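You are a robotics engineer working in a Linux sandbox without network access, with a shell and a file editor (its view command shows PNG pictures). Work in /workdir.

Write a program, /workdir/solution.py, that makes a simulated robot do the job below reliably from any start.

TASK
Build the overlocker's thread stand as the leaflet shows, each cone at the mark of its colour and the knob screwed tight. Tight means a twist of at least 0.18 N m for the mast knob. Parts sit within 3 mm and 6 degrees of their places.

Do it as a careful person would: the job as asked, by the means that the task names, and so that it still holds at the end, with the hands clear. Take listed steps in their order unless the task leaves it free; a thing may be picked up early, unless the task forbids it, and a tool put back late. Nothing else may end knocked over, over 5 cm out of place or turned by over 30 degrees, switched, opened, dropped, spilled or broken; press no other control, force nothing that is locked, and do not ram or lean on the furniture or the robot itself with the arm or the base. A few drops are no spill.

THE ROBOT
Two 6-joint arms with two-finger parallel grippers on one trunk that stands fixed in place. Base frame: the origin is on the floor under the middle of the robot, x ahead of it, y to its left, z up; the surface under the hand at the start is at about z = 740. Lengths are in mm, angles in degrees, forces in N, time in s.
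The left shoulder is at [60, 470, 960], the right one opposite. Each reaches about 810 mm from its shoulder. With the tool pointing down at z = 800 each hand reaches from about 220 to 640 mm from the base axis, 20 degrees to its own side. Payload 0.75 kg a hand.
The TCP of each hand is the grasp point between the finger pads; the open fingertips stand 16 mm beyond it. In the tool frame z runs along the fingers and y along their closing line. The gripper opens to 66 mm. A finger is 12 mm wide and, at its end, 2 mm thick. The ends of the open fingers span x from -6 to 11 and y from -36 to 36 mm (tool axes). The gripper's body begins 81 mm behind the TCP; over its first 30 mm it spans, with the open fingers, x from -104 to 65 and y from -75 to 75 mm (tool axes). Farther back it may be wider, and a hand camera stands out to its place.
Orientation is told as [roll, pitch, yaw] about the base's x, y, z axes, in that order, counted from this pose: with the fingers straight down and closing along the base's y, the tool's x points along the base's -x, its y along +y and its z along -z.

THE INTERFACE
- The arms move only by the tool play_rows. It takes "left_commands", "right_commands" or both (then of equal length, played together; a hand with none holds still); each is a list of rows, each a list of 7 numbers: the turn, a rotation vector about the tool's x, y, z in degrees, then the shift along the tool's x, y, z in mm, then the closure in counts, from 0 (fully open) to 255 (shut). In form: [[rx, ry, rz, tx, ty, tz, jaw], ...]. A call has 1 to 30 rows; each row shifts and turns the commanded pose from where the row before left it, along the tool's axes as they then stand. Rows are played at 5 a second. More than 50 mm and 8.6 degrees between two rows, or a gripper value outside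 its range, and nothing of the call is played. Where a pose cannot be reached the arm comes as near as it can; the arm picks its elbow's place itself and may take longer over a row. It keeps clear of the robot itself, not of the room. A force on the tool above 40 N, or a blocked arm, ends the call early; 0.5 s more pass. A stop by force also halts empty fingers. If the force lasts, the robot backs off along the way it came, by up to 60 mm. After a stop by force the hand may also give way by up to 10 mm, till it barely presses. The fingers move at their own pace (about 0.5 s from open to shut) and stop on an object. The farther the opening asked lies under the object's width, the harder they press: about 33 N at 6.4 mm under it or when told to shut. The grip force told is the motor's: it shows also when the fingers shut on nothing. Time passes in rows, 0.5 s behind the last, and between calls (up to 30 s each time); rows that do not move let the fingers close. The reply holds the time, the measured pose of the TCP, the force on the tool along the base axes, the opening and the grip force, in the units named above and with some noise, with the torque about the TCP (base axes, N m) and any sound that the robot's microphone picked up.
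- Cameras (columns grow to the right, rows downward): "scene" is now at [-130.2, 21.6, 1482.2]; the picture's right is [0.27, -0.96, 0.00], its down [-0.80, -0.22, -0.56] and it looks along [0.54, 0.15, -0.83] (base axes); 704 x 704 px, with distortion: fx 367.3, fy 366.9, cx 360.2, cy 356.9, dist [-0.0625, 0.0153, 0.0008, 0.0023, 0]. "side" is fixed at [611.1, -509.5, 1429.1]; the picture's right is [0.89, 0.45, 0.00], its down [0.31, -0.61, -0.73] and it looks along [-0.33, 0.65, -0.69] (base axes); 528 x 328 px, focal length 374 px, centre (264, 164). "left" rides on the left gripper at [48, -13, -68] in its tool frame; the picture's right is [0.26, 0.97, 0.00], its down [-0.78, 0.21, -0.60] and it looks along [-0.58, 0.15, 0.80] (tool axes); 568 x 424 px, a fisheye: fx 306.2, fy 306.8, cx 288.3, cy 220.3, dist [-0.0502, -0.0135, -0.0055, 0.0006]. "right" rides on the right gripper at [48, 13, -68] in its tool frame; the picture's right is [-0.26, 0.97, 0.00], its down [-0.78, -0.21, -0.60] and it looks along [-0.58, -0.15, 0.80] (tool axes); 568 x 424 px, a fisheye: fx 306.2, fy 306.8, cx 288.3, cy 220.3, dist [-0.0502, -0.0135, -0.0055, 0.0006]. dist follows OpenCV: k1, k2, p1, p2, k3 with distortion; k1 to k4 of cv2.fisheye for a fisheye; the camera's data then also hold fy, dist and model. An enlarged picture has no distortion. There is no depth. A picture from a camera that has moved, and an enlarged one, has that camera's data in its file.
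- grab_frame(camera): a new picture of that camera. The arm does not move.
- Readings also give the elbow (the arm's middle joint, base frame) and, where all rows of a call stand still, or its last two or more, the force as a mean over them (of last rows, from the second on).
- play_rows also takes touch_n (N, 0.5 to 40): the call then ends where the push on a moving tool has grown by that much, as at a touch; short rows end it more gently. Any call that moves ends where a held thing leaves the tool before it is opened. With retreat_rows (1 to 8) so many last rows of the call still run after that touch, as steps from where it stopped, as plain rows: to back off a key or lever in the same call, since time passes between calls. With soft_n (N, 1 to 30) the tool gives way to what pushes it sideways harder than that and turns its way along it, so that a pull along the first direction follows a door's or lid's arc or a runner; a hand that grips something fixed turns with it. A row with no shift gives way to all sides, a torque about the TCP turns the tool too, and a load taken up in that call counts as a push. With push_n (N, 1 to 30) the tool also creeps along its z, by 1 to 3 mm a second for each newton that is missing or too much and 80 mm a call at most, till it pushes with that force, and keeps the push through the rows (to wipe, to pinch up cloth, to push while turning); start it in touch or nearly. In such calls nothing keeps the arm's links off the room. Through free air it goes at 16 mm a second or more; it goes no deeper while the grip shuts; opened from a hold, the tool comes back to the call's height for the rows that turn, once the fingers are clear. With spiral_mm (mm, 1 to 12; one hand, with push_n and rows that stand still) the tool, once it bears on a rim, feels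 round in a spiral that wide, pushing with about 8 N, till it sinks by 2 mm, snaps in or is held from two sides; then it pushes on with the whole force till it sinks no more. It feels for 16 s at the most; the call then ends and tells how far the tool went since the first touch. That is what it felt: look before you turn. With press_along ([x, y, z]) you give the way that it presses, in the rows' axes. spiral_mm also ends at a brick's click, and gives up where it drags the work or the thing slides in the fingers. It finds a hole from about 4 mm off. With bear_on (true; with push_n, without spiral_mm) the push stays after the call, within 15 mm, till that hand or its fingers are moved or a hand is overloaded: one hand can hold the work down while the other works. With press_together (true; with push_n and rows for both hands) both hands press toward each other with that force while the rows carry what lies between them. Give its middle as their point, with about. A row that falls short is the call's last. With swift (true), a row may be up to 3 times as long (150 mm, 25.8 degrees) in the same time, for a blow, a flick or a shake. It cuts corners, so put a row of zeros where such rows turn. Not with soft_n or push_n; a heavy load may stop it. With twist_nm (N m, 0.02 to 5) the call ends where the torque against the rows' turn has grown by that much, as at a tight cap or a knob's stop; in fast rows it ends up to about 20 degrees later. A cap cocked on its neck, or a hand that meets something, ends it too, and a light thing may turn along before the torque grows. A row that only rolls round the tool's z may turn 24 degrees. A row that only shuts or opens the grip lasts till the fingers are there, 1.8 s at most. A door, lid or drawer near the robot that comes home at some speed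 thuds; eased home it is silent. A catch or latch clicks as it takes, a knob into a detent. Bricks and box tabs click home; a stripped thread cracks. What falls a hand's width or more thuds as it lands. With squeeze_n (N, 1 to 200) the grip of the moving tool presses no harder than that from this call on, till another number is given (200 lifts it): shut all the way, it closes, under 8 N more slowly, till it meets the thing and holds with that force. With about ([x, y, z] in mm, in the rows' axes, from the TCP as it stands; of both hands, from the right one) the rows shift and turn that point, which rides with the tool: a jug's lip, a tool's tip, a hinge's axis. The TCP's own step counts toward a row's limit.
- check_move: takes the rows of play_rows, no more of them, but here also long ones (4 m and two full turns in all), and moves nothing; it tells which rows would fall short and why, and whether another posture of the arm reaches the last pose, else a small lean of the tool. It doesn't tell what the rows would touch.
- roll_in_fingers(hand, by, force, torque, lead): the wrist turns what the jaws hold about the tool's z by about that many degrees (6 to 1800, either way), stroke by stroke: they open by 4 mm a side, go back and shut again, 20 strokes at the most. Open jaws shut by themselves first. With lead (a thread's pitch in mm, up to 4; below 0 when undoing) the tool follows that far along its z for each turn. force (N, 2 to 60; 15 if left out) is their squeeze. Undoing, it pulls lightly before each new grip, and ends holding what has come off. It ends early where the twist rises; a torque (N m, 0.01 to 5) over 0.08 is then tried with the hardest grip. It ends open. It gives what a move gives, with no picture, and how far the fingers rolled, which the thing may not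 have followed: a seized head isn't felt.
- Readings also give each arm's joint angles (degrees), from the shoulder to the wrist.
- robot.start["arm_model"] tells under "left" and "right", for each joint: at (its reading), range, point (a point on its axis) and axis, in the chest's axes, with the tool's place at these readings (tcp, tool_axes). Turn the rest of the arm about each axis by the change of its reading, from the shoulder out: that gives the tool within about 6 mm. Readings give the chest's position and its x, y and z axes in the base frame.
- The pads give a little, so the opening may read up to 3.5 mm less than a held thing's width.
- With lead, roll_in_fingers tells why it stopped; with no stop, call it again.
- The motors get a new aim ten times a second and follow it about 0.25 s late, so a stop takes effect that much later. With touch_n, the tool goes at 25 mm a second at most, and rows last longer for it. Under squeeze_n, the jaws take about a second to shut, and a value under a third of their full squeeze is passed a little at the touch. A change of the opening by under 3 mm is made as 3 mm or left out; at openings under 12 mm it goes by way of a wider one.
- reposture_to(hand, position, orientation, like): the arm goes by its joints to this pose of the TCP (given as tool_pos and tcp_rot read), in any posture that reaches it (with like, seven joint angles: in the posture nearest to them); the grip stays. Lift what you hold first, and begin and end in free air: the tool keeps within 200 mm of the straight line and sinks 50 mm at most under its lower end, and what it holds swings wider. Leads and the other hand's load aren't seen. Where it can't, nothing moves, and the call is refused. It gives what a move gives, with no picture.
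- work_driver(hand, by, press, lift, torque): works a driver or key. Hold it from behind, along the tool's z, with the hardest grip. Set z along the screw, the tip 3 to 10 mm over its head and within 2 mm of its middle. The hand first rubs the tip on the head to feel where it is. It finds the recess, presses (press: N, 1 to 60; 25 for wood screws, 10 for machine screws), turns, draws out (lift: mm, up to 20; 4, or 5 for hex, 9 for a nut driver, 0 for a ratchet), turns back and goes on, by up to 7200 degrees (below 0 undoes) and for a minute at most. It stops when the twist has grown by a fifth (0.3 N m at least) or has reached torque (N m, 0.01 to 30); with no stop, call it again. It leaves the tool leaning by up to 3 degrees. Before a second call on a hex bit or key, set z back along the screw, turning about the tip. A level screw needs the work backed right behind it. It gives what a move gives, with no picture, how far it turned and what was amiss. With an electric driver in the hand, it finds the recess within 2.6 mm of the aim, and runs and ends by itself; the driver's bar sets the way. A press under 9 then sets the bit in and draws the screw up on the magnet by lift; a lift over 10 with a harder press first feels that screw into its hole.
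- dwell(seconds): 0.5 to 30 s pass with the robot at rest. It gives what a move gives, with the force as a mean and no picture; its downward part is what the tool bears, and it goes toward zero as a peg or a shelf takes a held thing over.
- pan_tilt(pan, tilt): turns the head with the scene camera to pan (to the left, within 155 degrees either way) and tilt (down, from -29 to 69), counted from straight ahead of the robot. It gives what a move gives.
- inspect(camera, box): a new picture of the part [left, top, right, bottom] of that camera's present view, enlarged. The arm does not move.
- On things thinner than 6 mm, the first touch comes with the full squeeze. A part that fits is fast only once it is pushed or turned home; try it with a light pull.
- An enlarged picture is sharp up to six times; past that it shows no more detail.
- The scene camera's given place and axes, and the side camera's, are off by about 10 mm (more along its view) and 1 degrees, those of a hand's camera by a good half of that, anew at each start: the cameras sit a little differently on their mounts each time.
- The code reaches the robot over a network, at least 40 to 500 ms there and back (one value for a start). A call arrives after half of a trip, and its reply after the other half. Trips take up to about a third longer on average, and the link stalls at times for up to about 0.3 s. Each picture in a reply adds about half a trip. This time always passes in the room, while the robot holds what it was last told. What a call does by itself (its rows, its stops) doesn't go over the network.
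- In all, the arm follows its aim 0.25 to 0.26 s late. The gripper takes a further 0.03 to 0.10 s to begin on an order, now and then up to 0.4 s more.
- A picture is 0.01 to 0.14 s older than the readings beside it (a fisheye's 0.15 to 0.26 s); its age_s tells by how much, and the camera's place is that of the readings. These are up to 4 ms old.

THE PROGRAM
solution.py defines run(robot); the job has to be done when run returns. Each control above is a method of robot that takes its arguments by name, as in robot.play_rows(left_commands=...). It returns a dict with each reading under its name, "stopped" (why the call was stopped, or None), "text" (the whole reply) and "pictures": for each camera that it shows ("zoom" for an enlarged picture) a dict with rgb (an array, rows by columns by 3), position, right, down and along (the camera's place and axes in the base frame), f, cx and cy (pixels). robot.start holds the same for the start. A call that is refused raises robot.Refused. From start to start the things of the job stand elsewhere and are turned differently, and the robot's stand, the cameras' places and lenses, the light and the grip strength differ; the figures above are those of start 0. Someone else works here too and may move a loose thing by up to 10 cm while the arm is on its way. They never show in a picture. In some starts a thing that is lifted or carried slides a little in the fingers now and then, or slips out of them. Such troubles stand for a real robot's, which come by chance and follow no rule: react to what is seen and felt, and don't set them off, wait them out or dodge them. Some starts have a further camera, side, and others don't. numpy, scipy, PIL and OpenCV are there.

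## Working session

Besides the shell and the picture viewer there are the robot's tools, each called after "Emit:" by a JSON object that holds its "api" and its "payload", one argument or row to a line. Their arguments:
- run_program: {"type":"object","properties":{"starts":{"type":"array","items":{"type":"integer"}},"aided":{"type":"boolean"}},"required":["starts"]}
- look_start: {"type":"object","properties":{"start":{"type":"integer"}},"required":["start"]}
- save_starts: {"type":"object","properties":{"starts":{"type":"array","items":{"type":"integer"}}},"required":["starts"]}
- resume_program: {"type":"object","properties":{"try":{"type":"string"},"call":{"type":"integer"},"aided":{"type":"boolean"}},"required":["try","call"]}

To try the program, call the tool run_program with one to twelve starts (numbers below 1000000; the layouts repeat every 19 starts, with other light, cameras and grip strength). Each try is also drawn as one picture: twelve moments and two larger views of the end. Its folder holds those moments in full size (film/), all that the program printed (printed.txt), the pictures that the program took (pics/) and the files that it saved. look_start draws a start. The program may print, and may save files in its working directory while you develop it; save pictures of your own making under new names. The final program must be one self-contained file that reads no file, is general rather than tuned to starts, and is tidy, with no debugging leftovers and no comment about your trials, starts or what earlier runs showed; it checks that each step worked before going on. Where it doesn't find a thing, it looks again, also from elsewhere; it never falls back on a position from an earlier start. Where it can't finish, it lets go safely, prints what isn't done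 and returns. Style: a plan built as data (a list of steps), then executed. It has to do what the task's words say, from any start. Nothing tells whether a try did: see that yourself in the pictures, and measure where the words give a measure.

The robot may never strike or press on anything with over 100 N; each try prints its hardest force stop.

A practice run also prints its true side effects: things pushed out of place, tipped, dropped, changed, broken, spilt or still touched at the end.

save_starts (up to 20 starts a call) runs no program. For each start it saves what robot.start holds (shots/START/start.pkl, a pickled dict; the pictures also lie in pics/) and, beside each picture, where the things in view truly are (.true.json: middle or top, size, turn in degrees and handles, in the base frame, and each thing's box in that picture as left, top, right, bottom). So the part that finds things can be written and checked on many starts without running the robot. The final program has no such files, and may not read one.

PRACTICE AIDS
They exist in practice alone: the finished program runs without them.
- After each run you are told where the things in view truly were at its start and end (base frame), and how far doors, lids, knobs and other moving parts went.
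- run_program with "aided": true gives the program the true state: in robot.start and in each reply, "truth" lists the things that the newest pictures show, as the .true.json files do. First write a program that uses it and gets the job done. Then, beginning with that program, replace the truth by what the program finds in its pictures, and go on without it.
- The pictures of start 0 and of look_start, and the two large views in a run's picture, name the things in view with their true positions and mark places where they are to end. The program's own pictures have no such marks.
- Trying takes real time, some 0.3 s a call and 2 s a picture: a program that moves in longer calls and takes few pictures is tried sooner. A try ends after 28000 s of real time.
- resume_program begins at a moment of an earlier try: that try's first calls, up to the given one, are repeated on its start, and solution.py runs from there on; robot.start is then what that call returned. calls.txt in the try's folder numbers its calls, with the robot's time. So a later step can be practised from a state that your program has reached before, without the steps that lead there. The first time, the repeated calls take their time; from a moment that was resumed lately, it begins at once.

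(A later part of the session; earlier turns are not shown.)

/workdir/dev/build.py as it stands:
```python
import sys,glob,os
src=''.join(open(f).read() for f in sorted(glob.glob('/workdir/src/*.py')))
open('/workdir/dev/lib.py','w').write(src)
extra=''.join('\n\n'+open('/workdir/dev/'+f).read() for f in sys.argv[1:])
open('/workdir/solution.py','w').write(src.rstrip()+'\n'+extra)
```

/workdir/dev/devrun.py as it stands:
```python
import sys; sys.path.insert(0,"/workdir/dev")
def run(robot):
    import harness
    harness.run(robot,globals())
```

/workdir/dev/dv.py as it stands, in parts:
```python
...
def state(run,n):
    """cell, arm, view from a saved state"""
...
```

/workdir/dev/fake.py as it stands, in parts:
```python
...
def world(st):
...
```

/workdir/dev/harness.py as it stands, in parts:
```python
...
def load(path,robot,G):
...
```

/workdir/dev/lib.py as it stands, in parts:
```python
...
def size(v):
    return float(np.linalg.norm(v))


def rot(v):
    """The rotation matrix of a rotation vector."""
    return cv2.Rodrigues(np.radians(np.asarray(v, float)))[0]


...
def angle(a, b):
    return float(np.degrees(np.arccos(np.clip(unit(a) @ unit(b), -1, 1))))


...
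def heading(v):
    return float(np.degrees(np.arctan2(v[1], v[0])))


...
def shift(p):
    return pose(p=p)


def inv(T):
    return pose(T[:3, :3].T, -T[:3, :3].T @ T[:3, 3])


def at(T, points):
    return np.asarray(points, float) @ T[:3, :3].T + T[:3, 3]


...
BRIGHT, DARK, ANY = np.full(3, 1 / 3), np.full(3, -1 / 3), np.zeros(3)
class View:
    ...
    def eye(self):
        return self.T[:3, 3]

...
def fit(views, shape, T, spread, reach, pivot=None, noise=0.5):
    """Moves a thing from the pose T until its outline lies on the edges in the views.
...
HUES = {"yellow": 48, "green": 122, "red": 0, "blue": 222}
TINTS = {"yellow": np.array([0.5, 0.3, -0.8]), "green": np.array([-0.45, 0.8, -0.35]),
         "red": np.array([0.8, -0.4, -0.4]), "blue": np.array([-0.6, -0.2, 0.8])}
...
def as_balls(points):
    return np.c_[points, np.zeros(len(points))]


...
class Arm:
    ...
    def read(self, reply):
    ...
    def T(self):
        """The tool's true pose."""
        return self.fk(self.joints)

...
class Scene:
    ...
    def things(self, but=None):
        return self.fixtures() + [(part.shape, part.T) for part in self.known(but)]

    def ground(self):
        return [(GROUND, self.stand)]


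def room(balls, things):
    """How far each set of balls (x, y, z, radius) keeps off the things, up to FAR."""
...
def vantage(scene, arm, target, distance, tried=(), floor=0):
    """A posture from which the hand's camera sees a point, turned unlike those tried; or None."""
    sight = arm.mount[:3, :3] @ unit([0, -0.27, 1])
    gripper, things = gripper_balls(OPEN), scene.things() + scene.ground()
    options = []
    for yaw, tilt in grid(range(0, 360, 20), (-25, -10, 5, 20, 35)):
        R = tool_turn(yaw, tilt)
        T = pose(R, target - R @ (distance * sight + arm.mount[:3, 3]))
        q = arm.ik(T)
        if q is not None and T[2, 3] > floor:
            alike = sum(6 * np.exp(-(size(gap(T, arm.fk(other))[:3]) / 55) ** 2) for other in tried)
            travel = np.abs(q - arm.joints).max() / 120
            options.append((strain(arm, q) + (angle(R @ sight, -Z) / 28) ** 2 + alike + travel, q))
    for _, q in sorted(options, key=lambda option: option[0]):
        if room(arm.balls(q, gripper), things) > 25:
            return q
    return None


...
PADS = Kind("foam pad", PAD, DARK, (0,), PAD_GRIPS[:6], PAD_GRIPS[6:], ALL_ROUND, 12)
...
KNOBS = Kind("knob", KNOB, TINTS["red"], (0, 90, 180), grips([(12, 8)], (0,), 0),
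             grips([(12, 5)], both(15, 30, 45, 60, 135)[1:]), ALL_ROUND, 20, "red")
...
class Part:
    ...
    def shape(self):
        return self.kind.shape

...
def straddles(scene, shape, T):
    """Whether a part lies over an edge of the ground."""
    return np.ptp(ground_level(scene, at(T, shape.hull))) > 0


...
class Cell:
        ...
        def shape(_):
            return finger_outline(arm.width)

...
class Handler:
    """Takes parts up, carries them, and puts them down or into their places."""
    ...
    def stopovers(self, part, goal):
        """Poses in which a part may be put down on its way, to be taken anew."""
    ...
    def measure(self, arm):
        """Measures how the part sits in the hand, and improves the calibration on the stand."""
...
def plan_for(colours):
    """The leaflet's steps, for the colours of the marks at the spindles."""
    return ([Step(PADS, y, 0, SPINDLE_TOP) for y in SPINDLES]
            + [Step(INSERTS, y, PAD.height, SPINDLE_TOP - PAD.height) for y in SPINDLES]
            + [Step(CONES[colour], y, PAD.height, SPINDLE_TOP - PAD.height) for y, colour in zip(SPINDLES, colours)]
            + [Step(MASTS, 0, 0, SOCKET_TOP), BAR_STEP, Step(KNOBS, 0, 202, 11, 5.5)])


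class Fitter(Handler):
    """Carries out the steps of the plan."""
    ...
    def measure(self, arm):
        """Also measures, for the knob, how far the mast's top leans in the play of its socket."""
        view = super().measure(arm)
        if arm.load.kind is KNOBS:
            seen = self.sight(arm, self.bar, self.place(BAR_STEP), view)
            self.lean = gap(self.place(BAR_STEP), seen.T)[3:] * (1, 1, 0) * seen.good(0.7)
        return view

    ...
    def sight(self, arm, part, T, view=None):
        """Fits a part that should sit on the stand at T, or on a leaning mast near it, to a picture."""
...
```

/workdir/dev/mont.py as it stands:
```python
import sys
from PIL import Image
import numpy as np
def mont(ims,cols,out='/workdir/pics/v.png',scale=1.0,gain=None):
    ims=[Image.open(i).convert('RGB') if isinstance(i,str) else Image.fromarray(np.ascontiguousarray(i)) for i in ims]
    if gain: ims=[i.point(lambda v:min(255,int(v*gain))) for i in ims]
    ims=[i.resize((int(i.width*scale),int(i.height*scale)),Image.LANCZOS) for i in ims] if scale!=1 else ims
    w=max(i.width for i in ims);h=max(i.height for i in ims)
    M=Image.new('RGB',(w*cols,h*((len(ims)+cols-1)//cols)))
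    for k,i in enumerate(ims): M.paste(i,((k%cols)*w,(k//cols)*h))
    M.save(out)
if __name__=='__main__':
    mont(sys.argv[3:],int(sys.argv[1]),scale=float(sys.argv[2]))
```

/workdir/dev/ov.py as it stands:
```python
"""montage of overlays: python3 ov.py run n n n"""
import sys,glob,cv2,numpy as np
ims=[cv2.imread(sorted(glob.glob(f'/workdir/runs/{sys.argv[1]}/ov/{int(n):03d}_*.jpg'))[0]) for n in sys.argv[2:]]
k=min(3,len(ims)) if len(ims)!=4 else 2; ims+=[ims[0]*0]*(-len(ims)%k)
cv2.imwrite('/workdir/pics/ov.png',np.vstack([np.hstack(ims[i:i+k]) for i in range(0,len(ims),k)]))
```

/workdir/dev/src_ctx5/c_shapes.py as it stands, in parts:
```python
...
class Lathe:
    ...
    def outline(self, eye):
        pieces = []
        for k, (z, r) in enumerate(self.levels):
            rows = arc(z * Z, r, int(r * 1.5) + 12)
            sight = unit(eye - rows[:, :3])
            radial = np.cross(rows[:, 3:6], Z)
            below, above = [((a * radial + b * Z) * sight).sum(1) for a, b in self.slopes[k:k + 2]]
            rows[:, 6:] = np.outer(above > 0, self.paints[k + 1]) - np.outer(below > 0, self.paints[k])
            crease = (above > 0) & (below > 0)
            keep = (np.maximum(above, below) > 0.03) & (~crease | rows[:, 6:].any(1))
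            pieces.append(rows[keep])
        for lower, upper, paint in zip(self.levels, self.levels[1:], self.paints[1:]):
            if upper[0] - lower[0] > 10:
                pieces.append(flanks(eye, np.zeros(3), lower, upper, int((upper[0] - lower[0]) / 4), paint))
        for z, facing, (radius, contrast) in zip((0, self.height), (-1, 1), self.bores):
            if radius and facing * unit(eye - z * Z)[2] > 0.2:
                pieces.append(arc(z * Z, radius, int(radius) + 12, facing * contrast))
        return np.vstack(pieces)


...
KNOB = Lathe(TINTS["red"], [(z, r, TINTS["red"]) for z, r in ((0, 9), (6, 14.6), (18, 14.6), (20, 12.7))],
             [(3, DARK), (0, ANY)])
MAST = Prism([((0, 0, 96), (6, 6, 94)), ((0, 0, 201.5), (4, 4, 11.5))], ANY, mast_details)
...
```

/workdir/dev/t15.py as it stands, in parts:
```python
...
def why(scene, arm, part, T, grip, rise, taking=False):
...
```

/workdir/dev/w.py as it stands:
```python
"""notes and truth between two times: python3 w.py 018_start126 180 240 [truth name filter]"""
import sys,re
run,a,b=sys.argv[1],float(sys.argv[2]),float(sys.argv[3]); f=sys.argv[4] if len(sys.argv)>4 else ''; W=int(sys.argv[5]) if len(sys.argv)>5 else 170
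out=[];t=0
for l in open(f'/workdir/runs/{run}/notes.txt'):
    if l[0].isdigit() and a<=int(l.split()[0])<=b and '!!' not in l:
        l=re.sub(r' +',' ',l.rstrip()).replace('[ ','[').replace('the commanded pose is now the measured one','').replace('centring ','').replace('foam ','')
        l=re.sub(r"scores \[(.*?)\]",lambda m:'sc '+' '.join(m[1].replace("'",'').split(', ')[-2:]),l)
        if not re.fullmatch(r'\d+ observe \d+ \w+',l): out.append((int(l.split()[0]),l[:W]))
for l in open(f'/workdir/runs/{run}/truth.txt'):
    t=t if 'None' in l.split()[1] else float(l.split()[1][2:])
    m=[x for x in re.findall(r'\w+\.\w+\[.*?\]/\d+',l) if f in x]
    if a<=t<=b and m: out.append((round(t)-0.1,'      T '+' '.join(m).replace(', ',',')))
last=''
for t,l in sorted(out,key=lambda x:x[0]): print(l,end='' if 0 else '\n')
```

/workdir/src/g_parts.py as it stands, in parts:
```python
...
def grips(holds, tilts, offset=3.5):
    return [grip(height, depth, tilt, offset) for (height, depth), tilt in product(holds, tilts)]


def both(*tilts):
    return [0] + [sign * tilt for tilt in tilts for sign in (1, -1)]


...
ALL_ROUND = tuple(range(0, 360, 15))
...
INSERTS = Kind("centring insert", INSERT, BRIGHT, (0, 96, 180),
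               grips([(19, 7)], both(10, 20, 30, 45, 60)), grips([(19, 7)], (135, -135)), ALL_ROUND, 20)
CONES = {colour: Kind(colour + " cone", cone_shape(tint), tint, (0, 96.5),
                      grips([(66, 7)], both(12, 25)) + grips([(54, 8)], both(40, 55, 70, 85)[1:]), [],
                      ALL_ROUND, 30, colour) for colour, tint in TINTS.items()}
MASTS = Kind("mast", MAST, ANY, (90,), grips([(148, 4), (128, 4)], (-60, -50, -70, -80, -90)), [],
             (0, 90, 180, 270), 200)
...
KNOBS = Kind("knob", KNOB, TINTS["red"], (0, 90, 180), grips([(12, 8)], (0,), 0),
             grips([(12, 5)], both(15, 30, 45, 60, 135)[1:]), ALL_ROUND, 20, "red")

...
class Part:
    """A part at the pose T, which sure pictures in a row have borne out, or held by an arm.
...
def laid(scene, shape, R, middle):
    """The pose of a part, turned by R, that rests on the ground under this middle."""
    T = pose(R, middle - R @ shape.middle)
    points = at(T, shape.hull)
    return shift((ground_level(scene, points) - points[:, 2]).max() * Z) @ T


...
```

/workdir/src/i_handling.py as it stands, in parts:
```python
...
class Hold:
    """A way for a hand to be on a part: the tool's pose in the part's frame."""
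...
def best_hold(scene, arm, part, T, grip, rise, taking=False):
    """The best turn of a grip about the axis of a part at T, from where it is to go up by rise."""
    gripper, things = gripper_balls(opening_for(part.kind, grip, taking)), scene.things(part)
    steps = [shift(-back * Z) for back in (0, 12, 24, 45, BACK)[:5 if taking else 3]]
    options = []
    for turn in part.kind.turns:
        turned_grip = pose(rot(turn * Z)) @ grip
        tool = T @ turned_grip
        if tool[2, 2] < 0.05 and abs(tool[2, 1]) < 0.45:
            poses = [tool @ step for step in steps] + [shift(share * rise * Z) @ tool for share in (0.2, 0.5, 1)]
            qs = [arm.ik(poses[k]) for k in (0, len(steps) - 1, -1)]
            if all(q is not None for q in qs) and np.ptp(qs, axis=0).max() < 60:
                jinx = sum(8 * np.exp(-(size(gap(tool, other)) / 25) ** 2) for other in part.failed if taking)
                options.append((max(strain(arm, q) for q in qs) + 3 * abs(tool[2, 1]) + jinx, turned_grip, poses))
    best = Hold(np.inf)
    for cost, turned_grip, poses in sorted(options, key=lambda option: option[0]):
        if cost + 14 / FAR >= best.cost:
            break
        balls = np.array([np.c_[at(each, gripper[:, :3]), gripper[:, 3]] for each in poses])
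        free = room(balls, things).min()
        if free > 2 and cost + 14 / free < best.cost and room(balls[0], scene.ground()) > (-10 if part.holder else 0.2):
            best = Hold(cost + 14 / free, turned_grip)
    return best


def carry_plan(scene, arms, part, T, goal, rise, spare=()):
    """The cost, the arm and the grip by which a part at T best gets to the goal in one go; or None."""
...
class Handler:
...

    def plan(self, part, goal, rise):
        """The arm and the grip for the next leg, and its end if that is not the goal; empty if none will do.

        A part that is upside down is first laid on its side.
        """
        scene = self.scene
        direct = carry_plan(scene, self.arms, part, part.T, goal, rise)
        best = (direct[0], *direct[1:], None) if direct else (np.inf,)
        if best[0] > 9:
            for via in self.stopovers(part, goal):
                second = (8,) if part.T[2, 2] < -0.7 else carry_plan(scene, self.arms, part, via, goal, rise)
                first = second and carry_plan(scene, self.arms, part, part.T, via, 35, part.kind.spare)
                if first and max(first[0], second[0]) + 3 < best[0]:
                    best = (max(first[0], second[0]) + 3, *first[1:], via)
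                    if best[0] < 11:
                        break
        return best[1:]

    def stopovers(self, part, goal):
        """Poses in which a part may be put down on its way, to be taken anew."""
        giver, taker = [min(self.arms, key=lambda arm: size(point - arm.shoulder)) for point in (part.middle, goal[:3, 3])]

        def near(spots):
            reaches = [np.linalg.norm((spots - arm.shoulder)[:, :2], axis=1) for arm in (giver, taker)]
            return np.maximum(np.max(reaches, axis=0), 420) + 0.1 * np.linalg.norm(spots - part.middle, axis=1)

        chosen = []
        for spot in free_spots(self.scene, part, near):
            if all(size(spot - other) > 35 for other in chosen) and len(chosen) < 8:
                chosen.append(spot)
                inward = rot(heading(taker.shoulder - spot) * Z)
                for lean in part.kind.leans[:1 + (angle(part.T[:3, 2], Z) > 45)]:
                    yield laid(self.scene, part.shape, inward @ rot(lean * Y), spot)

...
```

View /workdir/pics/k.png

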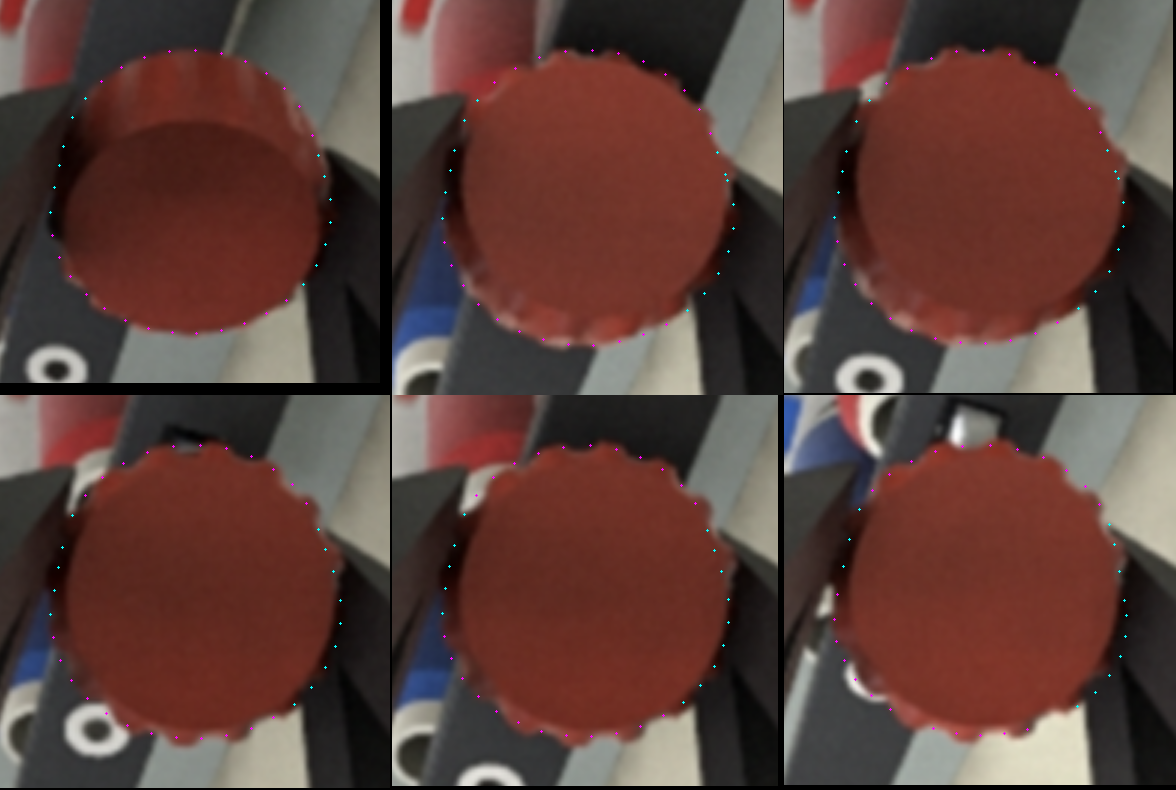

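```bash
cd /workdir/dev; cat cover.py; cat > t23.py <<'E'
from t15 import *
c,a,v=state('018_start147',150); h=Fitter(c); p=[p for p in c.scene.parts if p.kind is KNOBS][0]; goal=c.scene.stand@shift((0,0,202))
print(inv(c.scene.stand)@p.T)
vias=list(h.stopovers(p,goal)); print([at(inv(c.scene.stand),T[:3,3]).round() for T in vias[::2]])
for g in p.kind.grips+p.kind.spare:
    print(round(angle(g[:3,2],-Z)*np.sign(g[0,2])),why(c.scene,c.arms[0],p,p.T,g,35,True),'|',why(c.scene,c.arms[0],p,vias[0],g,35)[:3])
E
python3 t23.py
```

```text
from fake import *
import sys
c=world(1); sc=c.scene; h=Handler(c); plan=plan_for(list(HUES)); allparts=list(sc.parts)
for name in sys.argv[1:]:
    k={'pad':1,'insert':5,'cone':10,'knob':14}[name]; step=plan[k]
    sc.parts=[Part(s.kind,sc.stand@shift((0,s.y,s.z)),2,True) for s in plan[:k]]+[p for p in allparts if p.kind in (MASTS,BARS) and k<12]
    part=Part(step.kind,None,2); sc.parts.append(part); print(name)
    for x in (195,210,235,270):
        row=[]
        for y in (-220,-60,30,370,420,470,540,640,740):
            part.T=laid(sc,part.shape,np.eye(3),np.array([x,y,760.]))
            if room(as_balls(at(part.T,part.shape.skin)),sc.things(part))<0: row.append('   -   '); continue
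            best=min((best_hold(sc,arm,part,part.T,g,35,True).cost,arm.side[0],i) for arm in c.arms for i,g in enumerate(part.kind.grips+part.kind.spare))
            row.append(f'{best[1]}{best[2]:<2}{best[0]:4.0f}')
        print(x,' | '.join(row))
[[  -0.01    0.27    0.96 -158.15]
 [   0.      0.96   -0.27  154.76]
 [  -1.     -0.     -0.01   -2.91]
 [   0.      0.      0.      1.  ]]
[array([-150.,  155.,  -14.]), array([-120.,  185.,  -15.]), array([-105.,  140.,  -14.]), array([-180.,  185.,  -15.]), array([-195.,  140.,  -14.]), array([-150.,  215.,  -15.]), array([-75., 170., -14.]), array([-90., 215., -15.])]
0 [] | ['15: s1.9 ptp7 f34.0#4 g3.5', '30: s1.7 ptp7 f31.3#4 g3.5', '45: s1.5 ptp7 f32.3#4 g3.5']
15 [] | ['30: s1.2 ptp6 f40.0#0 g5.4', '45: s1.0 ptp6 f40.0#0 g5.4', '60: s0.9 ptp6 f40.0#0 g5.4']
-15 [] | ['45: s3.4 ptp11 f-5.4#4 g5.4', '60: s2.0 ptp8 f-0.7#4 g5.4', '75: s1.0 ptp7 f11.9#4 g5.4']
30 ['0: s0.0 ptp21 f-52.8#9 g-36.5', '15: s0.0 ptp22 f-40.0#18 g-36.0', '345: s0.0 ptp20 f-54.7#9 g-36.0'] | ['30: s1.2 ptp5 f10.7#17 g4.7', '45: s1.2 ptp5 f23.3#17 g4.7', '60: s1.1 ptp6 f28.4#9 g4.7']
-30 ['195: s1.1 ptp22 f-31.1#9 g-10.6'] | ['30: s4.1 ptp26 f-40.9#4 g4.7', '45: s2.3 ptp18 f-40.9#4 g4.7', '60: s1.1 ptp12 f-33.0#4 g4.7']
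45 ['0: s0.0 ptp15 f-47.7#9 g-9.9', '15: s0.0 ptp16 f-41.3#9 g-10.8', '345: s0.0 ptp14 f-52.6#9 g-10.8'] | ['45: s1.2 ptp5 f11.2#9 g4.4', '60: s1.2 ptp5 f6.0#9 g4.4', '75: s1.3 ptp6 f21.1#9 g4.4']
-45 ['195: s1.1 ptp16 f-16.1#9 g-2.5'] | ['15: s3.6 ptp13 f-44.6#4 g4.4', '30: s2.4 ptp13 f-44.6#4 g4.4', '45: s1.5 ptp12 f-44.6#4 g4.4']
60 ['0: s0.0 ptp13 f-43.7#9 g4.1', '15: s0.0 ptp13 f-27.4#9 g-2.3', '345: s0.1 ptp13 f-47.5#9 g-2.3'] | ['45: s1.3 ptp6 f-6.9#9 g-11.8', '60: s1.3 ptp5 f-7.1#9 g1.6', '75: s1.4 ptp6 f17.0#9 g1.5']
-60 ['195: s1.1 ptp13 f-6.0#17 g-2.3'] | ['15: s3.4 ptp13 f-36.0#4 g-25.6', '30: s2.3 ptp11 f-36.0#4 g-25.5', '45: s1.5 ptp10 f-36.0#4 g-25.4']
135 ['15: s3.3 ptp26 f-18.9#4 g-2.5'] | []
-135 ['180: s3.3 ptp23 f-46.5#4 g3.9', '195: s2.3 ptp26 f-45.5#4 g-2.5'] | []
```

```bash
cd /workdir; python3 - <<'E'
p='/workdir/src/c_shapes.py'; s=open(p).read()
s=s.replace("[(3, DARK), (0, ANY)])","[(3, DARK), (12.7, ANY)])").replace("if radius and facing *","if facing *")
open(p,'w').write(s)
E
cd dev; python3 build.py devrun.py; cat > t24.py <<'E'
from dv import *
import re
for run in sorted(glob.glob('/workdir/runs/018_*')):
    run=run.split('/')[-1]; txt=open(f'/workdir/runs/{run}/notes.txt').read()
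    ns=[int(x) for x in re.findall(r'measure (\d+) knob',txt)][:8]; out=[]
    for n in ns:
        c,a,v=state(run,n); h=Handler(c); c.sight_stand=lambda *x:0; p=a.load; b=p.held
        try:
            h.measure(a); f=fit([v],p.shape.outline,a.T@p.held,[1e-3]*6,3,noise=0.7)
            out.append(f'{n}:{angle(p.held[:3,2],-Z):.0f}°{f.score:.2f}/{f.count} d{size(p.held[:3,3]-b[:3,3]):.1f}')
        except Setback as e: out.append(f'{n}:lost')
    ns=[int(x) for x in re.findall(r'sight (\d+) knob',txt)][:8]; o2=[]
    for n in ns:
        c,a,v=state(run,n); h=Fitter(c); p=[p for p in c.scene.parts if p.kind is KNOBS][0]; T=c.scene.stand@shift((0,0,203))
        f=h.sight(a,p,T,v); o2.append(f'{f.score:.2f}/{f.count}')
    if out: print(run,*out,'|',*o2,'| old',*re.findall(r'sight \d+ knob (\S+)',txt)[:8])
E
python3 t24.py
```

```text
018_start114 103:0°0.85/40 d0.9 104:0°0.93/40 d0.7 | 0.85/62 0.89/62 0.85/62 0.92/63 0.94/62 0.94/62 0.87/62 0.79/63 | old 0.97/38 0.95/39 0.87/38 0.90/39 0.89/38 0.87/38 0.84/38 0.92/39
018_start137 92:0°0.92/36 d0.6 93:0°1.00/37 d0.4 | 0.97/62 0.95/63 0.90/63 0.98/63 0.97/63 0.90/63 0.92/61 0.97/60 | old 1.00/38 0.97/39 0.89/37 0.97/37 0.97/37 0.94/36 0.97/35 1.00/37
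018_start138 106:0°0.94/36 d0.8 107:0°0.89/38 d0.4 108:1°0.95/38 d0.3 109:1°0.92/39 d0.3 110:1°0.95/38 d0.2 111:1°0.97/37 d0.4 | 0.89/62 0.93/61 0.89/63 0.88/59 0.94/62 0.89/63 0.89/63 0.95/58 | old 0.97/38 0.94/35 0.90/39 0.86/37 0.94/35 0.89/37 0.92/37 0.97/36
018_start140 102:1°0.93/42 d0.7 103:1°0.98/42 d0.6 | 0.81/62 0.85/62 0.92/62 0.95/62 0.92/62 0.89/62 0.90/62 0.90/61 | old 0.92/38 0.87/38 0.95/38 0.97/38 0.95/38 0.92/38 0.92/38 0.95/37
018_start141 88:1°0.93/41 d0.4 89:1°0.95/41 d0.2 | 0.95/63 0.95/59 0.97/59 0.97/59 0.95/59 0.95/58 0.93/58 0.86/59 | old 1.00/38 0.97/36 0.94/36 0.94/36 0.94/34 0.94/36 0.97/34 0.91/35
018_start146 97:1°0.97/39 d0.8 98:1°0.89/38 d0.6 99:1°0.87/38 d0.4 100:1°0.87/38 d0.5 | 0.94/63 0.94/63 0.90/63 0.92/63 0.89/63 0.92/63 0.94/63 0.95/63 | old 1.00/39 0.95/39 0.97/38 0.90/39 0.92/39 0.92/39 0.95/39 0.95/38
018_start147 107:1°0.98/42 d0.9 108:0°0.61/41 d0.4 109:0°0.62/40 d0.3 110:1°0.76/41 d0.2 111:1°0.68/41 d0.5 112:1°0.73/41 d0.3 113:1°0.68/41 d0.5 114:1°0.66/41 d0.1 | | old
```

```bash
cd /workdir/dev; cat > t25.py <<'E'
from dv import *
import lib
c,a,v=state('018_start147',107); h=Handler(c); c.sight_stand=lambda *x:0; h.measure(a); held=a.load.held
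of=lib.fit
def f(*a_,**k):
    r=of(*a_,**k); print(f'   {r.score:.2f}/{r.count} {angle((inv(a.T)@r.T)[:3,2],-Z):.0f}',end=''); return r
lib.fit=f
for n in (108,110,119,128,135):
    c,a,v=state('018_start147',n); h=Handler(c); c.sight_stand=lambda *x:0; a.load.held=held; h.measure(a); print('\n',n,angle(a.load.held[:3,2],-Z))
E
python3 t25.py; cat mstat.py | head -30
```

```text
   0.60/40 1   0.65/40 3   0.65/40 4   0.55/38 9   0.56/43 8   0.62/39 14   0.61/41 16   0.47/38 26   0.53/38 33
 108 0.5077734911104085
   0.65/40 0   0.65/40 1
 110 0.4608004015202339
   0.42/40 1   0.55/40 2   0.50/40 1   0.58/38 10   0.42/40 9   0.53/38 16   0.68/37 25   0.43/35 28   0.75/40 32
 119 32.015637752549445
   0.53/40 1   0.51/41 0   0.46/41 1   0.46/39 7   0.50/40 9   0.46/39 16   0.71/38 24   0.46/37 30   0.75/40 32
 128 0.5037532118838532
   0.53/40 1   0.57/40 1   0.53/40 1   0.54/39 10   0.50/40 10   0.47/40 17   0.69/35 20   0.53/34 30   0.76/41 32
 135 0.5155665390970768
"""errors of in-hand measurements against the truth log"""
from dv import *
import re,sys
def truthlog(run):
    out=[]; t=0
    for l in open(f'/workdir/runs/{run}/truth.txt'):
        t=t if 'None' in l.split()[1] else float(l.split()[1][2:])
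        for m in re.finditer(r'(\w+\.\w+)\[(-?\d+), (-?\d+), (-?\d+)\]/(\d+)',l): out.append((t,m[1],np.array(m.groups()[1:4],float),int(m[5])))
    return out
def cases(runs,kind):
    for run in runs:
        TL=truthlog(run); st=true_stand(int(run.split('start')[1])); st[2]=763; first=True
        for l in open(f'/workdir/runs/{run}/notes.txt'):
            if 'picked' in l: first=True
            m=re.match(r'(\d+) measure (\d+) (.*?) w ',l)
            if m and kind in m[3]:
                c,a,v=state(run,int(m[2])); p=a.load; T=a.T@p.held; mid=at(T,p.shape.middle)-c.scene.stand[:3,3]+st
                cand=[x for x in TL if x[1].endswith(kind) and x[0]<=int(m[1])+0.5 and size(x[2]-mid)<9]
                if cand and cand[-1][0]>int(m[1])-2: yield run,int(m[2]),first,c,a,v,cand[-1][2]-st+c.scene.stand[:3,3],cand[-1][3]
                first=False
if __name__=='__main__':
    runs=[d.split('/')[-1] for d in sorted(glob.glob('/workdir/runs/016*'))]
    for kind in sys.argv[1:]:
        R=[]
        for run,n,first,c,a,v,true,tilt in cases(runs,kind):
            p=a.load; mid=at(a.T@p.held,p.shape.middle); d=unit(mid-v.eye); side=unit(np.cross(d,Z)); up=np.cross(side,d); e=mid-true
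            R.append((first,e@d,e@side,e@up,size(e[:2]),angle(d,-Z),a.width))
        R=np.array(R)
        for f in (1,0): print(kind,'first' if f else 'later',(R[:,0]==f).sum(),'depth,side,up,lateral,angle,w: mean',R[R[:,0]==f,1:].mean(0),'sd',R[R[:,0]==f,1:].std(0))
        if kind=='pad': print(R[np.argsort(R[:,-1])][:,[0,1,4,5,6]].T.round(1))
```

```bash
cd /workdir; python3 - <<'E'
p='/workdir/src/g_parts.py'; s=open(p).read()
s=s.replace("""grips([(66, 7)], both(12, 25)) + grips([(54, 8)], both(40, 55, 70, 85)[1:]), [],
                      ALL_ROUND, 30, colour) for colour, tint in TINTS.items()}""","""grips([(66, 7)], both(12, 25)) + grips([(54, 8)], both(40, 55, 70, 85)[1:]),
                      grips([(54, 8)], both(100, 115, 130)[1:]), ALL_ROUND, 30, colour)
         for colour, tint in TINTS.items()}""")
s=s.replace("both(15, 30, 45, 60, 135)[1:]), ALL_ROUND, 20,","both(15, 30, 45, 60, 90, 120)[1:]), ALL_ROUND, 200,")
s=s.replace("grips([(19, 7)], (135, -135))","grips([(19, 7)], both(90, 120)[1:])")
open(p,'w').write(s)
p='/workdir/src/i_handling.py'; s=open(p).read()
a=s.index("    def plan(self"); b=s.index("    def stopovers")
s=s[:a]+'''    def plan(self, part, goal, rise):
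        """The arm and the grip for the next leg, and its end if that is not the goal; empty if none will do."""
        direct = carry_plan(self.scene, self.arms, part, part.T, goal, rise)
        best = (*direct, None) if direct else (np.inf,)
        if best[0] > 9:
            for via in self.stopovers(part, goal):
                first = carry_plan(self.scene, self.arms, part, part.T, via, 35, part.kind.spare)
                cost = max(first[0], self.onward_cost(part, via, goal, rise)) + 3 if first else np.inf
                if cost < best[0]:
                    best = (cost, *first[1:], via)
                    if cost < 11:
                        break
        return best[1:]

    def onward_cost(self, part, T, goal, rise):
        """The cost of getting a part from T to the goal, or else of standing it upright where it lies."""
        direct = carry_plan(self.scene, self.arms, part, T, goal, rise)
        if direct or T[2, 2] > 0.7 or part.kind is MASTS:
            return direct[0] if direct else np.inf
        upright = laid(self.scene, part.shape, np.eye(3), at(T, part.shape.middle))
        righting = carry_plan(self.scene, self.arms, part, T, upright, 35, part.kind.spare)
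        return righting[0] + 4 if righting else np.inf

'''+s[b:]
open(p,'w').write(s)
E
cd dev; python3 build.py devrun.py; cat > cover2.py <<'E'
from fake import *
import sys
def legs(c,h,part,goal,rise):
    s=''
    for leg in range(5):
        leg=h.plan(part,goal,rise)
        if not leg: return s+'FAIL'
        arm,grip,via=leg
        cost=carry_plan(c.scene,[arm],part,part.T,goal if via is None else via,rise if via is None else 35,() if via is None else part.kind.spare)[0]
        s+=f"{arm.side[0]}{angle(grip[:3,2],-Z)*-np.sign(grip[2,0]):.0f}({cost:.0f})"
        if via is None: return s
        part.T=via
    return s+'LOOP'
plan=plan_for(list(HUES))
if __name__=='__main__':
 for st in range(19):
    c=world(st); sc=c.scene; h=Handler(c)
    lying=[p for p in sc.parts if p.kind.name.endswith('cone') and p.T[2,2]<0.5]
    for part in lying:
        k=[i for i,s in enumerate(plan) if s.kind is part.kind][0]; m=part.middle
        sc.parts=[Part(s.kind,sc.stand@shift((0,s.y,s.z)),2,True) for s in plan[:k]]+[p for p in sc.parts if p.kind in [s.kind for s in plan[k:]]]
        out=[]; t0=time.time()
        for hd in range(0,360,40):
            part.T=laid(sc,part.shape,rot(hd*Z)@rot(96.5*Y),m); out.append(legs(c,h,part,sc.stand@shift((0,plan[k].y,9)),75))
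        print(st,part.kind.name,m.round(),*out,round(time.time()-t0),flush=True)
E
python3 cover2.py
```

```text
0 green cone [355. 675. 764.] l55(5) l55(5) l-100(4)l-40(8) l-55(6) l55(5) l-55(7) l-40(7) l70(6) l-100(3)l-40(8) 17
2 green cone [276. 676. 764.] l55(4) l55(5) l-100(4)l-40(9) l70(8) l-55(6) l-100(3)l-40(9) l-55(8) l-55(6) l-55(5) 16
3 red cone [554. 764. 764.] l-100(4)l-40(8) l100(5)l-40(8) l85(6)l0(1) l-55(5) l-55(4) l-70(6) l-55(4) l-55(4) l-70(6) 14
6 red cone [593. 655. 764.] l-100(4)l-40(8) l-100(4)l-40(8) l-70(7) l-40(3) l-55(4) l-70(7) l-70(9) l-100(3)l-40(8) l-100(3)l-40(8) 23
8 red cone [573. 732. 764.] l-100(4)l-40(8) l-100(5)l-40(8) l-100(4)l-40(8) l-55(7) l-55(4) l70(7) l-55(5) l-55(4) l70(7) 16
9 green cone [510. 637. 764.] l70(7) l85(4)l0(1) l85(8)l0(1) l85(5)l0(1) l55(5) l-40(8) l-55(6) l-55(5) l-55(7) 18
10 red cone [588. 466. 764.] l85(7)l0(1) l85(5)l0(1) l70(5) l55(4) l-55(6) l-40(7) l70(7) l-100(3)l55(8) l85(5)l0(1) 12
12 green cone [325. 677. 764.] l-55(5) l70(5) l85(6)l0(1) l70(8) l55(5) l85(7)l0(1) l-55(6) l-40(5) l55(4) 16
12 red cone [468. 686. 764.] l70(6) l70(8) l85(7)l0(1) l85(5)l0(1) l-40(5) l-40(8) l-40(6) l-40(4) l55(4) 13
13 green cone [375. 777. 764.] l-55(5) l70(6) l85(5)l0(1) l-55(6) l-40(4) l-55(6) l-55(7) l-55(5) l-55(5) 10
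14 red cone [513. 639. 764.] l70(8) l85(4)l0(1) l-100(3)l55(9) l85(6)l0(1) l55(5) l-40(9) l-55(5) l-40(4) l70(5) 13
```

```bash
cd /workdir; python3 - <<'E'
p='/workdir/src/i_handling.py'; s=open(p).read()
s=s.replace("""                chosen.append(spot)
                inward = rot(heading(taker.shoulder - spot) * Z)
""","""                inward = rot((heading(taker.shoulder - spot) + both(50, 100)[len(chosen) % 5]) * Z)
                chosen.append(spot)
""").replace("len(chosen) < 8:","len(chosen) < 10:")
open(p,'w').write(s)
E
cd dev; python3 build.py devrun.py; cat > cover3.py <<'E'
from cover2 import *
rng=np.random.default_rng(int(sys.argv[1]))
for name in sys.argv[2:]:
  k={'pad':1,'insert':5,'cone':10,'knob':14}[name]; step=plan[k]; out=[]; t0=time.time()
  while len(out)<16:
    c=world(int(rng.integers(19))); sc=c.scene; h=Handler(c); m=at(sc.stand,[rng.uniform(-220,100),rng.uniform(-300,300),0])
    sc.parts=[Part(s.kind,sc.stand@shift((0,s.y,s.z)),2,True) for s in plan[:k]]+[p for p in sc.parts if p.kind in [s.kind for s in plan[k+1:]] and p.kind is not step.kind]
    part=Part(step.kind,None,2); sc.parts.append(part); lean=rng.choice(part.kind.leans[1:] or (0,)); hd=rng.uniform(0,360)
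    part.T=laid(sc,part.shape,rot(hd*Z)@rot(lean*Y),m)
    if room(as_balls(at(part.T,part.shape.skin)),sc.things(part))<0 or straddles(sc,part.shape,part.T): continue
    d=f'{(m-sc.stand[:3,3])[:2].round().astype(int)}{lean}/{hd:.0f}'; r=legs(c,h,part,sc.stand@shift((0,step.y,step.z)),step.depth+14); out.append(r if r[-1]==')' else d+r)
  print(name,*out,round(time.time()-t0),flush=True)
E
(python3 cover3.py 1 knob pad & python3 cover3.py 2 insert cone; wait)
```

```text
knob l-45(6)l0(2) l45(9)l0(3) [-130   -9]180/353FAIL [  37 -185]90/29FAIL [ 56 226]180/170FAIL [-130 -171]180/230FAIL [ 74 196]180/319FAIL [-141  161]180/76FAIL [-200  195]180/59FAIL l45(5)l0(3) [-82 220]180/228FAIL [-111   26]180/71FAIL [-142 -146]180/26FAIL [-85  99]90/164FAIL l60(6)l0(3) l90(4)l-45(4)l0(3) 55
insert [-124  189]96/33FAIL l-120(6)l-90(3)l-45(7) l60(4)l0(2) [-24 198]180/179FAIL r-45(5)l0(2) [-147  113]180/200FAIL [-125  256]96/282FAIL r45(4)l0(2) l-120(6)l-45(7) [-203  286]180/221FAIL [-137  -21]96/295FAIL r-120(7)l-45(7) [-134 -144]180/152FAIL [-12 271]96/55FAIL r-120(8)l-45(7) l-120(7)l-45(7) 56
pad [-195   -7]0/77FAIL l-10(2) l-30(5) l-10(2) l-20(2) l-20(2) l0(2) [-123  299]0/94FAIL l-10(2) l-10(2) l-20(4) l-20(6) l10(9) l-20(2) l-20(7) l-30(4) 26
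cone r55(6) l-55(4) r-40(3)l0(1) l-55(4) l-55(4) l-115(5)l-55(4) l70(8) l85(5)l0(1) [-102  234]96.5/118FAIL l-70(7) l-100(7)l-40(5) l-100(8)l-55(6) r-70(8) l-70(6) r100(3)r-70(7) l-40(4) 29
```

```bash
cd /workdir; sed -i 's/both(15, 30, 45, 60, 90, 120)/both(15, 30, 45, 60, 90, 135)/; s/both(90, 120)\[1:\]/both(90, 120, 135)[1:]/' src/g_parts.py; cd dev; python3 build.py devrun.py; (python3 cover3.py 1 knob & python3 cover3.py 2 insert; wait); python3 w.py 018_start116 150 420 pad 130 | grep -v "slide\|measure" | cut -c1-140 | tail -42
```

```text
knob l-45(6)l0(2) l45(9)l0(3) [-130   -9]180/353FAIL [  37 -185]90/29FAIL l135(4)l45(4)l0(2) r135(5)l-90(4)l60(5)l0(3) l-135(4)l45(4)l0(8) l135(4)l-30(3)l0(3) l135(4)l-45(3)l0(4) l45(5)l0(3) l135(4)l-45(4)l0(8) l-135(6)l45(4)l0(3) l135(6)l-30(3)l0(2) [-85  99]90/164FAIL l60(6)l0(3) l90(4)l-45(4)l0(3) 65
insert [-124  189]96/33FAIL l-135(5)l-90(3)l-45(7) l60(4)l0(2) l-135(7)l-45(8) r-45(5)l0(2) l-135(8)l-60(10)l-45(9) [-125  256]96/282FAIL r45(4)l0(2) l-120(6)l-45(7) [-203  286]180/221FAIL [-137  -21]96/295FAIL r-120(7)l-45(7) [-134 -144]180/152FAIL [-12 271]96/55FAIL r-120(8)l-45(7) l-120(7)l-45(7) 87
215 picked True pad w 52.80 grip 1.70
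      T foa.pad[462,-27,778]/0
      T foa.pad[411,253,853]/0
      T foa.pad[410,253,852]/0
      T foa.pad[408,252,846]/0
      T foa.pad[408,252,843]/0
      T foa.pad[408,252,841]/1
      T foa.pad[406,252,841]/1
      T foa.pad[407,253,841]/1
      T foa.pad[407,252,830]/1
      T foa.pad[407,254,777]/1
      T foa.pad[407,253,768]/0
      T foa.pad[407,253,767]/0
240 sight 33 pad 0.84/62 [0.5 0.1 0. 0.2 -0.2 0.7]
240 confirm True pad
240 STEP 2 call 130
240 PLAN pad -48.00 right from [25. -405. -17.] tilt 30 [-0. -0. 1. -75. -205. -14.1]
261 observe 34 right target [-0.2 -1.7 0.2 1.3 2.5 1.2]
      T foa.pad[407,252,767]/0
      T foa.pad[429,-198,751]/15
268 picked True pad w 53.30 grip 4.00
      T foa.pad[426,-200,750]/13
270 STOP right stopped in row 4 (right hand): the held thing left the tool; 
270 PRINT pad: the right arm was stopped
279 observe 35 right pad:found[20. -404. -13.]/13
284 PLAN pad -48.00 right from [18. -406. -16.] tilt 10 [0. 0. 1. -75. -205. -14.]
304 observe 37 right target [0.5 -1.3 0.1 0.5 1.8 -0.3]
      T foa.pad[425,-199,751]/14
313 picked True pad w 53.50 grip 4.20
      T foa.pad[420,-199,750]/13
315 STOP right stopped in row 4 (right hand): the held thing left the tool; 
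315 PRINT pad: the right arm was stopped
324 observe 38 right pad:found[15. -404. -12.]/15
330 PLAN pad -48.00 right from [12. -406. -15.] tilt 20 [0. 0. 1. -75. -205. -14.]
      T foa.pad[396,-251,745]/1
      T foa.pad[384,-281,744]/0
348 observe 40 right pad:LOST[12. -406. -15.]/15 target [-0. 0. 0. 0. 0. -0.]
348 picked False pad w 66.00 grip 0.10
353 observe 41 right pad:found[-22. -485. -21.]/0
358 PRINT pad: no way to carry it
389 PRINT pad: no way to carry it
419 PRINT pad: no way to carry it
```

```bash
cd /workdir/dev; cat > t26.py <<'E'
from t15 import *
c,a,v=state('018_start116',41); h=Fitter(c); goal=c.scene.stand@shift((0,-48,0))
for p in c.scene.parts: print(p.kind.name,at(inv(c.scene.stand),p.middle).round(),p.sure,p.placed,end=' | ')
for p in c.scene.parts:
  if p.kind is PADS and not p.placed:
    print('\n',p.middle,h.plan(p,goal,84)[:1])
    for g in p.kind.grips[:4]: print(round(angle(g[:3,2],-Z)*np.sign(g[0,2])),why(c.scene,c.arms[1],p,p.T,g,35,True)[::4])
E
python3 t26.py; python3 ov.py 018_start116 34 37
```

```text
yellow cone [ 79. 285.  36.] 2 False | green cone [-130.  471.   -2.] 2 False | red cone [-14. 346.  37.] 3 False | blue cone [-120.  290.   37.] 2 False | knob [-160.  222.   -6.] 3 False | foam pad [ -0. 123.   4.] 2 True | foam pad [ 0. 48.  4.] 2 True | foam pad [ -22. -485.  -21.] 1 False | foam pad [  13. -311.  -13.] 8 False | guide bar [-177.    0.    1.] 2 False | centring insert [-152. -206.    5.] 5 False | centring insert [-188. -301.    4.] 7 False | centring insert [ -75. -310.    3.] 7 False | centring insert [ -54. -403.   -2.] 13 False | mast [-105.   -2.    2.] 4 False | 
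 [ 376.27 -283.24  742.41] ()
-20 ['0: s0.0 ptp12 f21.6#21 g-1.4', '60: s0.0 ptp12 f3.4#21 g-1.2', '120: s0.3 ptp11 f26.3#21 g-1.4', '255: s2.9 ptp14 f40.0#0 g-1.2', '315: s0.2 ptp11 f40.0#0 g-1.4']
-30 ['0: s0.0 ptp12 f27.0#21 g-1.4', '60: s0.0 ptp12 f-2.7#21 g-1.2', '120: s0.3 ptp10 f16.7#20 g-1.4', '180: s4.5 ptp30 f3.8#4 g-1.5', '285: s0.5 ptp10 f40.0#0 g-1.4', '345: s0.1 ptp12 f36.9#21 g-1.5']
-10 ['0: s0.0 ptp12 f16.4#21 g-1.4', '60: s0.0 ptp12 f11.6#21 g-1.1', '120: s0.3 ptp11 f39.4#21 g-1.4', '180: s2.8 ptp13 f9.0#21 g-1.4', '255: s2.0 ptp12 f39.3#21 g-1.2', '315: s0.2 ptp11 f40.0#0 g-1.4']
0 ['0: s0.2 ptp11 f13.0#21 g-1.4', '60: s0.2 ptp11 f17.3#21 g-1.1', '120: s0.5 ptp12 f40.0#0 g-1.3', '180: s1.2 ptp12 f11.3#21 g-1.4', '255: s1.0 ptp12 f33.4#21 g-1.2', '315: s0.4 ptp11 f40.0#0 g-1.4']

 [ 413.84 -109.55  749.7 ] ()
-20 ['0: s0.6 ptp12 f40.0#0 g-2.1', '90: s0.8 ptp12 f18.1#20 g-2.7', '150: s0.4 ptp8 f18.4#20 g-2.5', '210: s2.6 ptp12 f16.7#20 g-2.4', '285: s0.5 ptp9 f21.6#20 g-2.7', '345: s0.1 ptp11 f40.0#0 g-2.3']
-30 ['105: s2.3 ptp15 f11.3#20 g-2.7', '165: s0.6 ptp9 f18.8#20 g-2.4', '270: s1.1 ptp11 f19.6#20 g-2.7', '330: s0.2 ptp10 f40.0#0 g-2.5']
-10 ['0: s0.1 ptp10 f40.0#0 g-2.1', '60: s0.0 ptp11 f21.7#20 g-2.6', '120: s0.2 ptp9 f9.8#20 g-2.6', '180: s0.7 ptp9 f38.0#21 g-2.2', '255: s0.9 ptp9 f14.0#20 g-2.7', '315: s0.3 ptp9 f35.4#20 g-2.5']
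0 ['0: s0.1 ptp9 f40.0#0 g-2.2', '60: s0.0 ptp9 f16.4#20 g-2.6', '120: s0.2 ptp9 f14.7#20 g-2.6', '180: s0.8 ptp9 f40.0#0 g-2.2', '255: s1.0 ptp9 f15.3#20 g-2.6', '315: s0.4 ptp9 f28.7#20 g-2.5']
```

View /workdir/pics/ov.png

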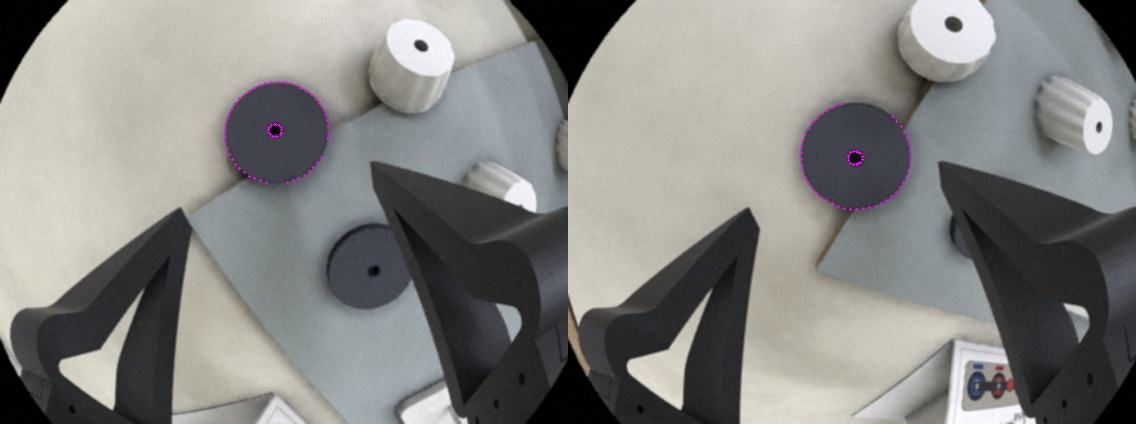

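```bash
cd /workdir; python3 - <<'E'
p='/workdir/src/i_handling.py'; s=open(p).read()
s=s.replace("""    best = Hold(np.inf)
    for cost""","""    best = Hold(np.inf)
    floor = -10 if part.holder else min(0, room(as_balls(at(T, part.shape.hull)), scene.ground())) + 0.2
    for cost""").replace("> (-10 if part.holder else 0.2):","> floor:")
open(p,'w').write(s)
E
cd dev; python3 build.py devrun.py; python3 w.py 018_start124 60 330 '' 170 | grep -v "slide\|  T " | cut -c1-200 | head -50; python3 w.py 018_start124 0 400 mast 130 | grep " T " | head -5 | cut -c1-200
```

```text
64 STEP 0 call 34
73 observe 14 left knob:found[-105. 142. -5.]/0 pad:found[0. -311. -9.]/1 pad:found[-20. -230. -9.]/1 guide bar:found[-177. 0. 2.]/0 insert:found[-115. -300. 6.]/0 insert
96 observe 15 right pad:found[97. -298. -9.]/19 insert:found[-122. -368. 6.]/0
109 observe 16 right pad:found[100. -375. -12.]/18
118 observe 17 left yellow cone:found[73. 229. 37.]/0
127 observe 18 left red cone:found[180. 359. -1.]/96 blue cone:found[-50. 258. 37.]/0
188 observe 25 left green cone:found[-12. 344. 36.]/1 mast:found[-88. 391. -11.]/96
200 observe 27 left blue cone:found[-49. 264. 37.]/0
200 PLAN pad 123.00 left from [-20. -230. -9.] tilt 30 None
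208 observe 28 left target [-1. -0.7 0. -0.4 0.2 0.5]
214 picked True pad w 51.90 grip 2.10
228 measure 29 pad w 45.10 moved [-0. -0.1 0. -0.5 0.3 0.7] sc 0.84/57 0.89/57 stand 0.88/56 [-0.2 -1. -0.2] at [-0.9 124.8 82.6]
234 measure 30 pad w 45.10 moved [-0.2 -0. 0.1 0.4 -0.1 -0.1] sc 0.88/57 0.89/57 stand 0.84/57 [0.2 -0.4 -0. ] at [-0.7 123.1 62.3]
242 sight 31 pad 0.83/65 [-0. -0.5 -0. 0.2 0.4 -0.3]
242 confirm True pad
242 STEP 1 call 108
242 PLAN pad 48.00 right from [0. -311. -9.] tilt 10 [0. -0. 1. -120. -130. -14.1]
255 observe 32 right target [0.5 -0.6 -0.4 1.4 0.9 -0.4]
260 picked True pad w 52.50 grip 6.20
266 measure 33 pad w 46.60 moved [-0.1 -0.1 -0.1 -0.3 -0.1 1.7] sc 0.82/57 0.82/57 stand 0.94/63 [0.6 -0.1 -0.3] at [-115.6 -133.2 14.1]
273 PLAN pad 48.00 right from [101. -297. -11.] tilt 30 [0. -0. 1. -120. -25. -13.8]
299 observe 34 right target [1.1 -2.3 0.1 -0.2 -0.4 0.4]
305 picked True pad w 50.00 grip 5.00
318 measure 35 pad w 46.00 moved [-0. -0.1 0. 1.1 0. 1.8] sc 0.78/58 0.78/58 stand 0.91/46 [1. -0.3 -0.7] at [-119.1 -29.8 14.8]
321 STOP right stopped in row 3 (right hand): the held thing left the tool; 
321 PRINT pad: the right arm was stopped
      T squ.mast[302,104,765]/90
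      T squ.mast[299,104,765]/90
      T squ.mast[286,103,761]/87
```

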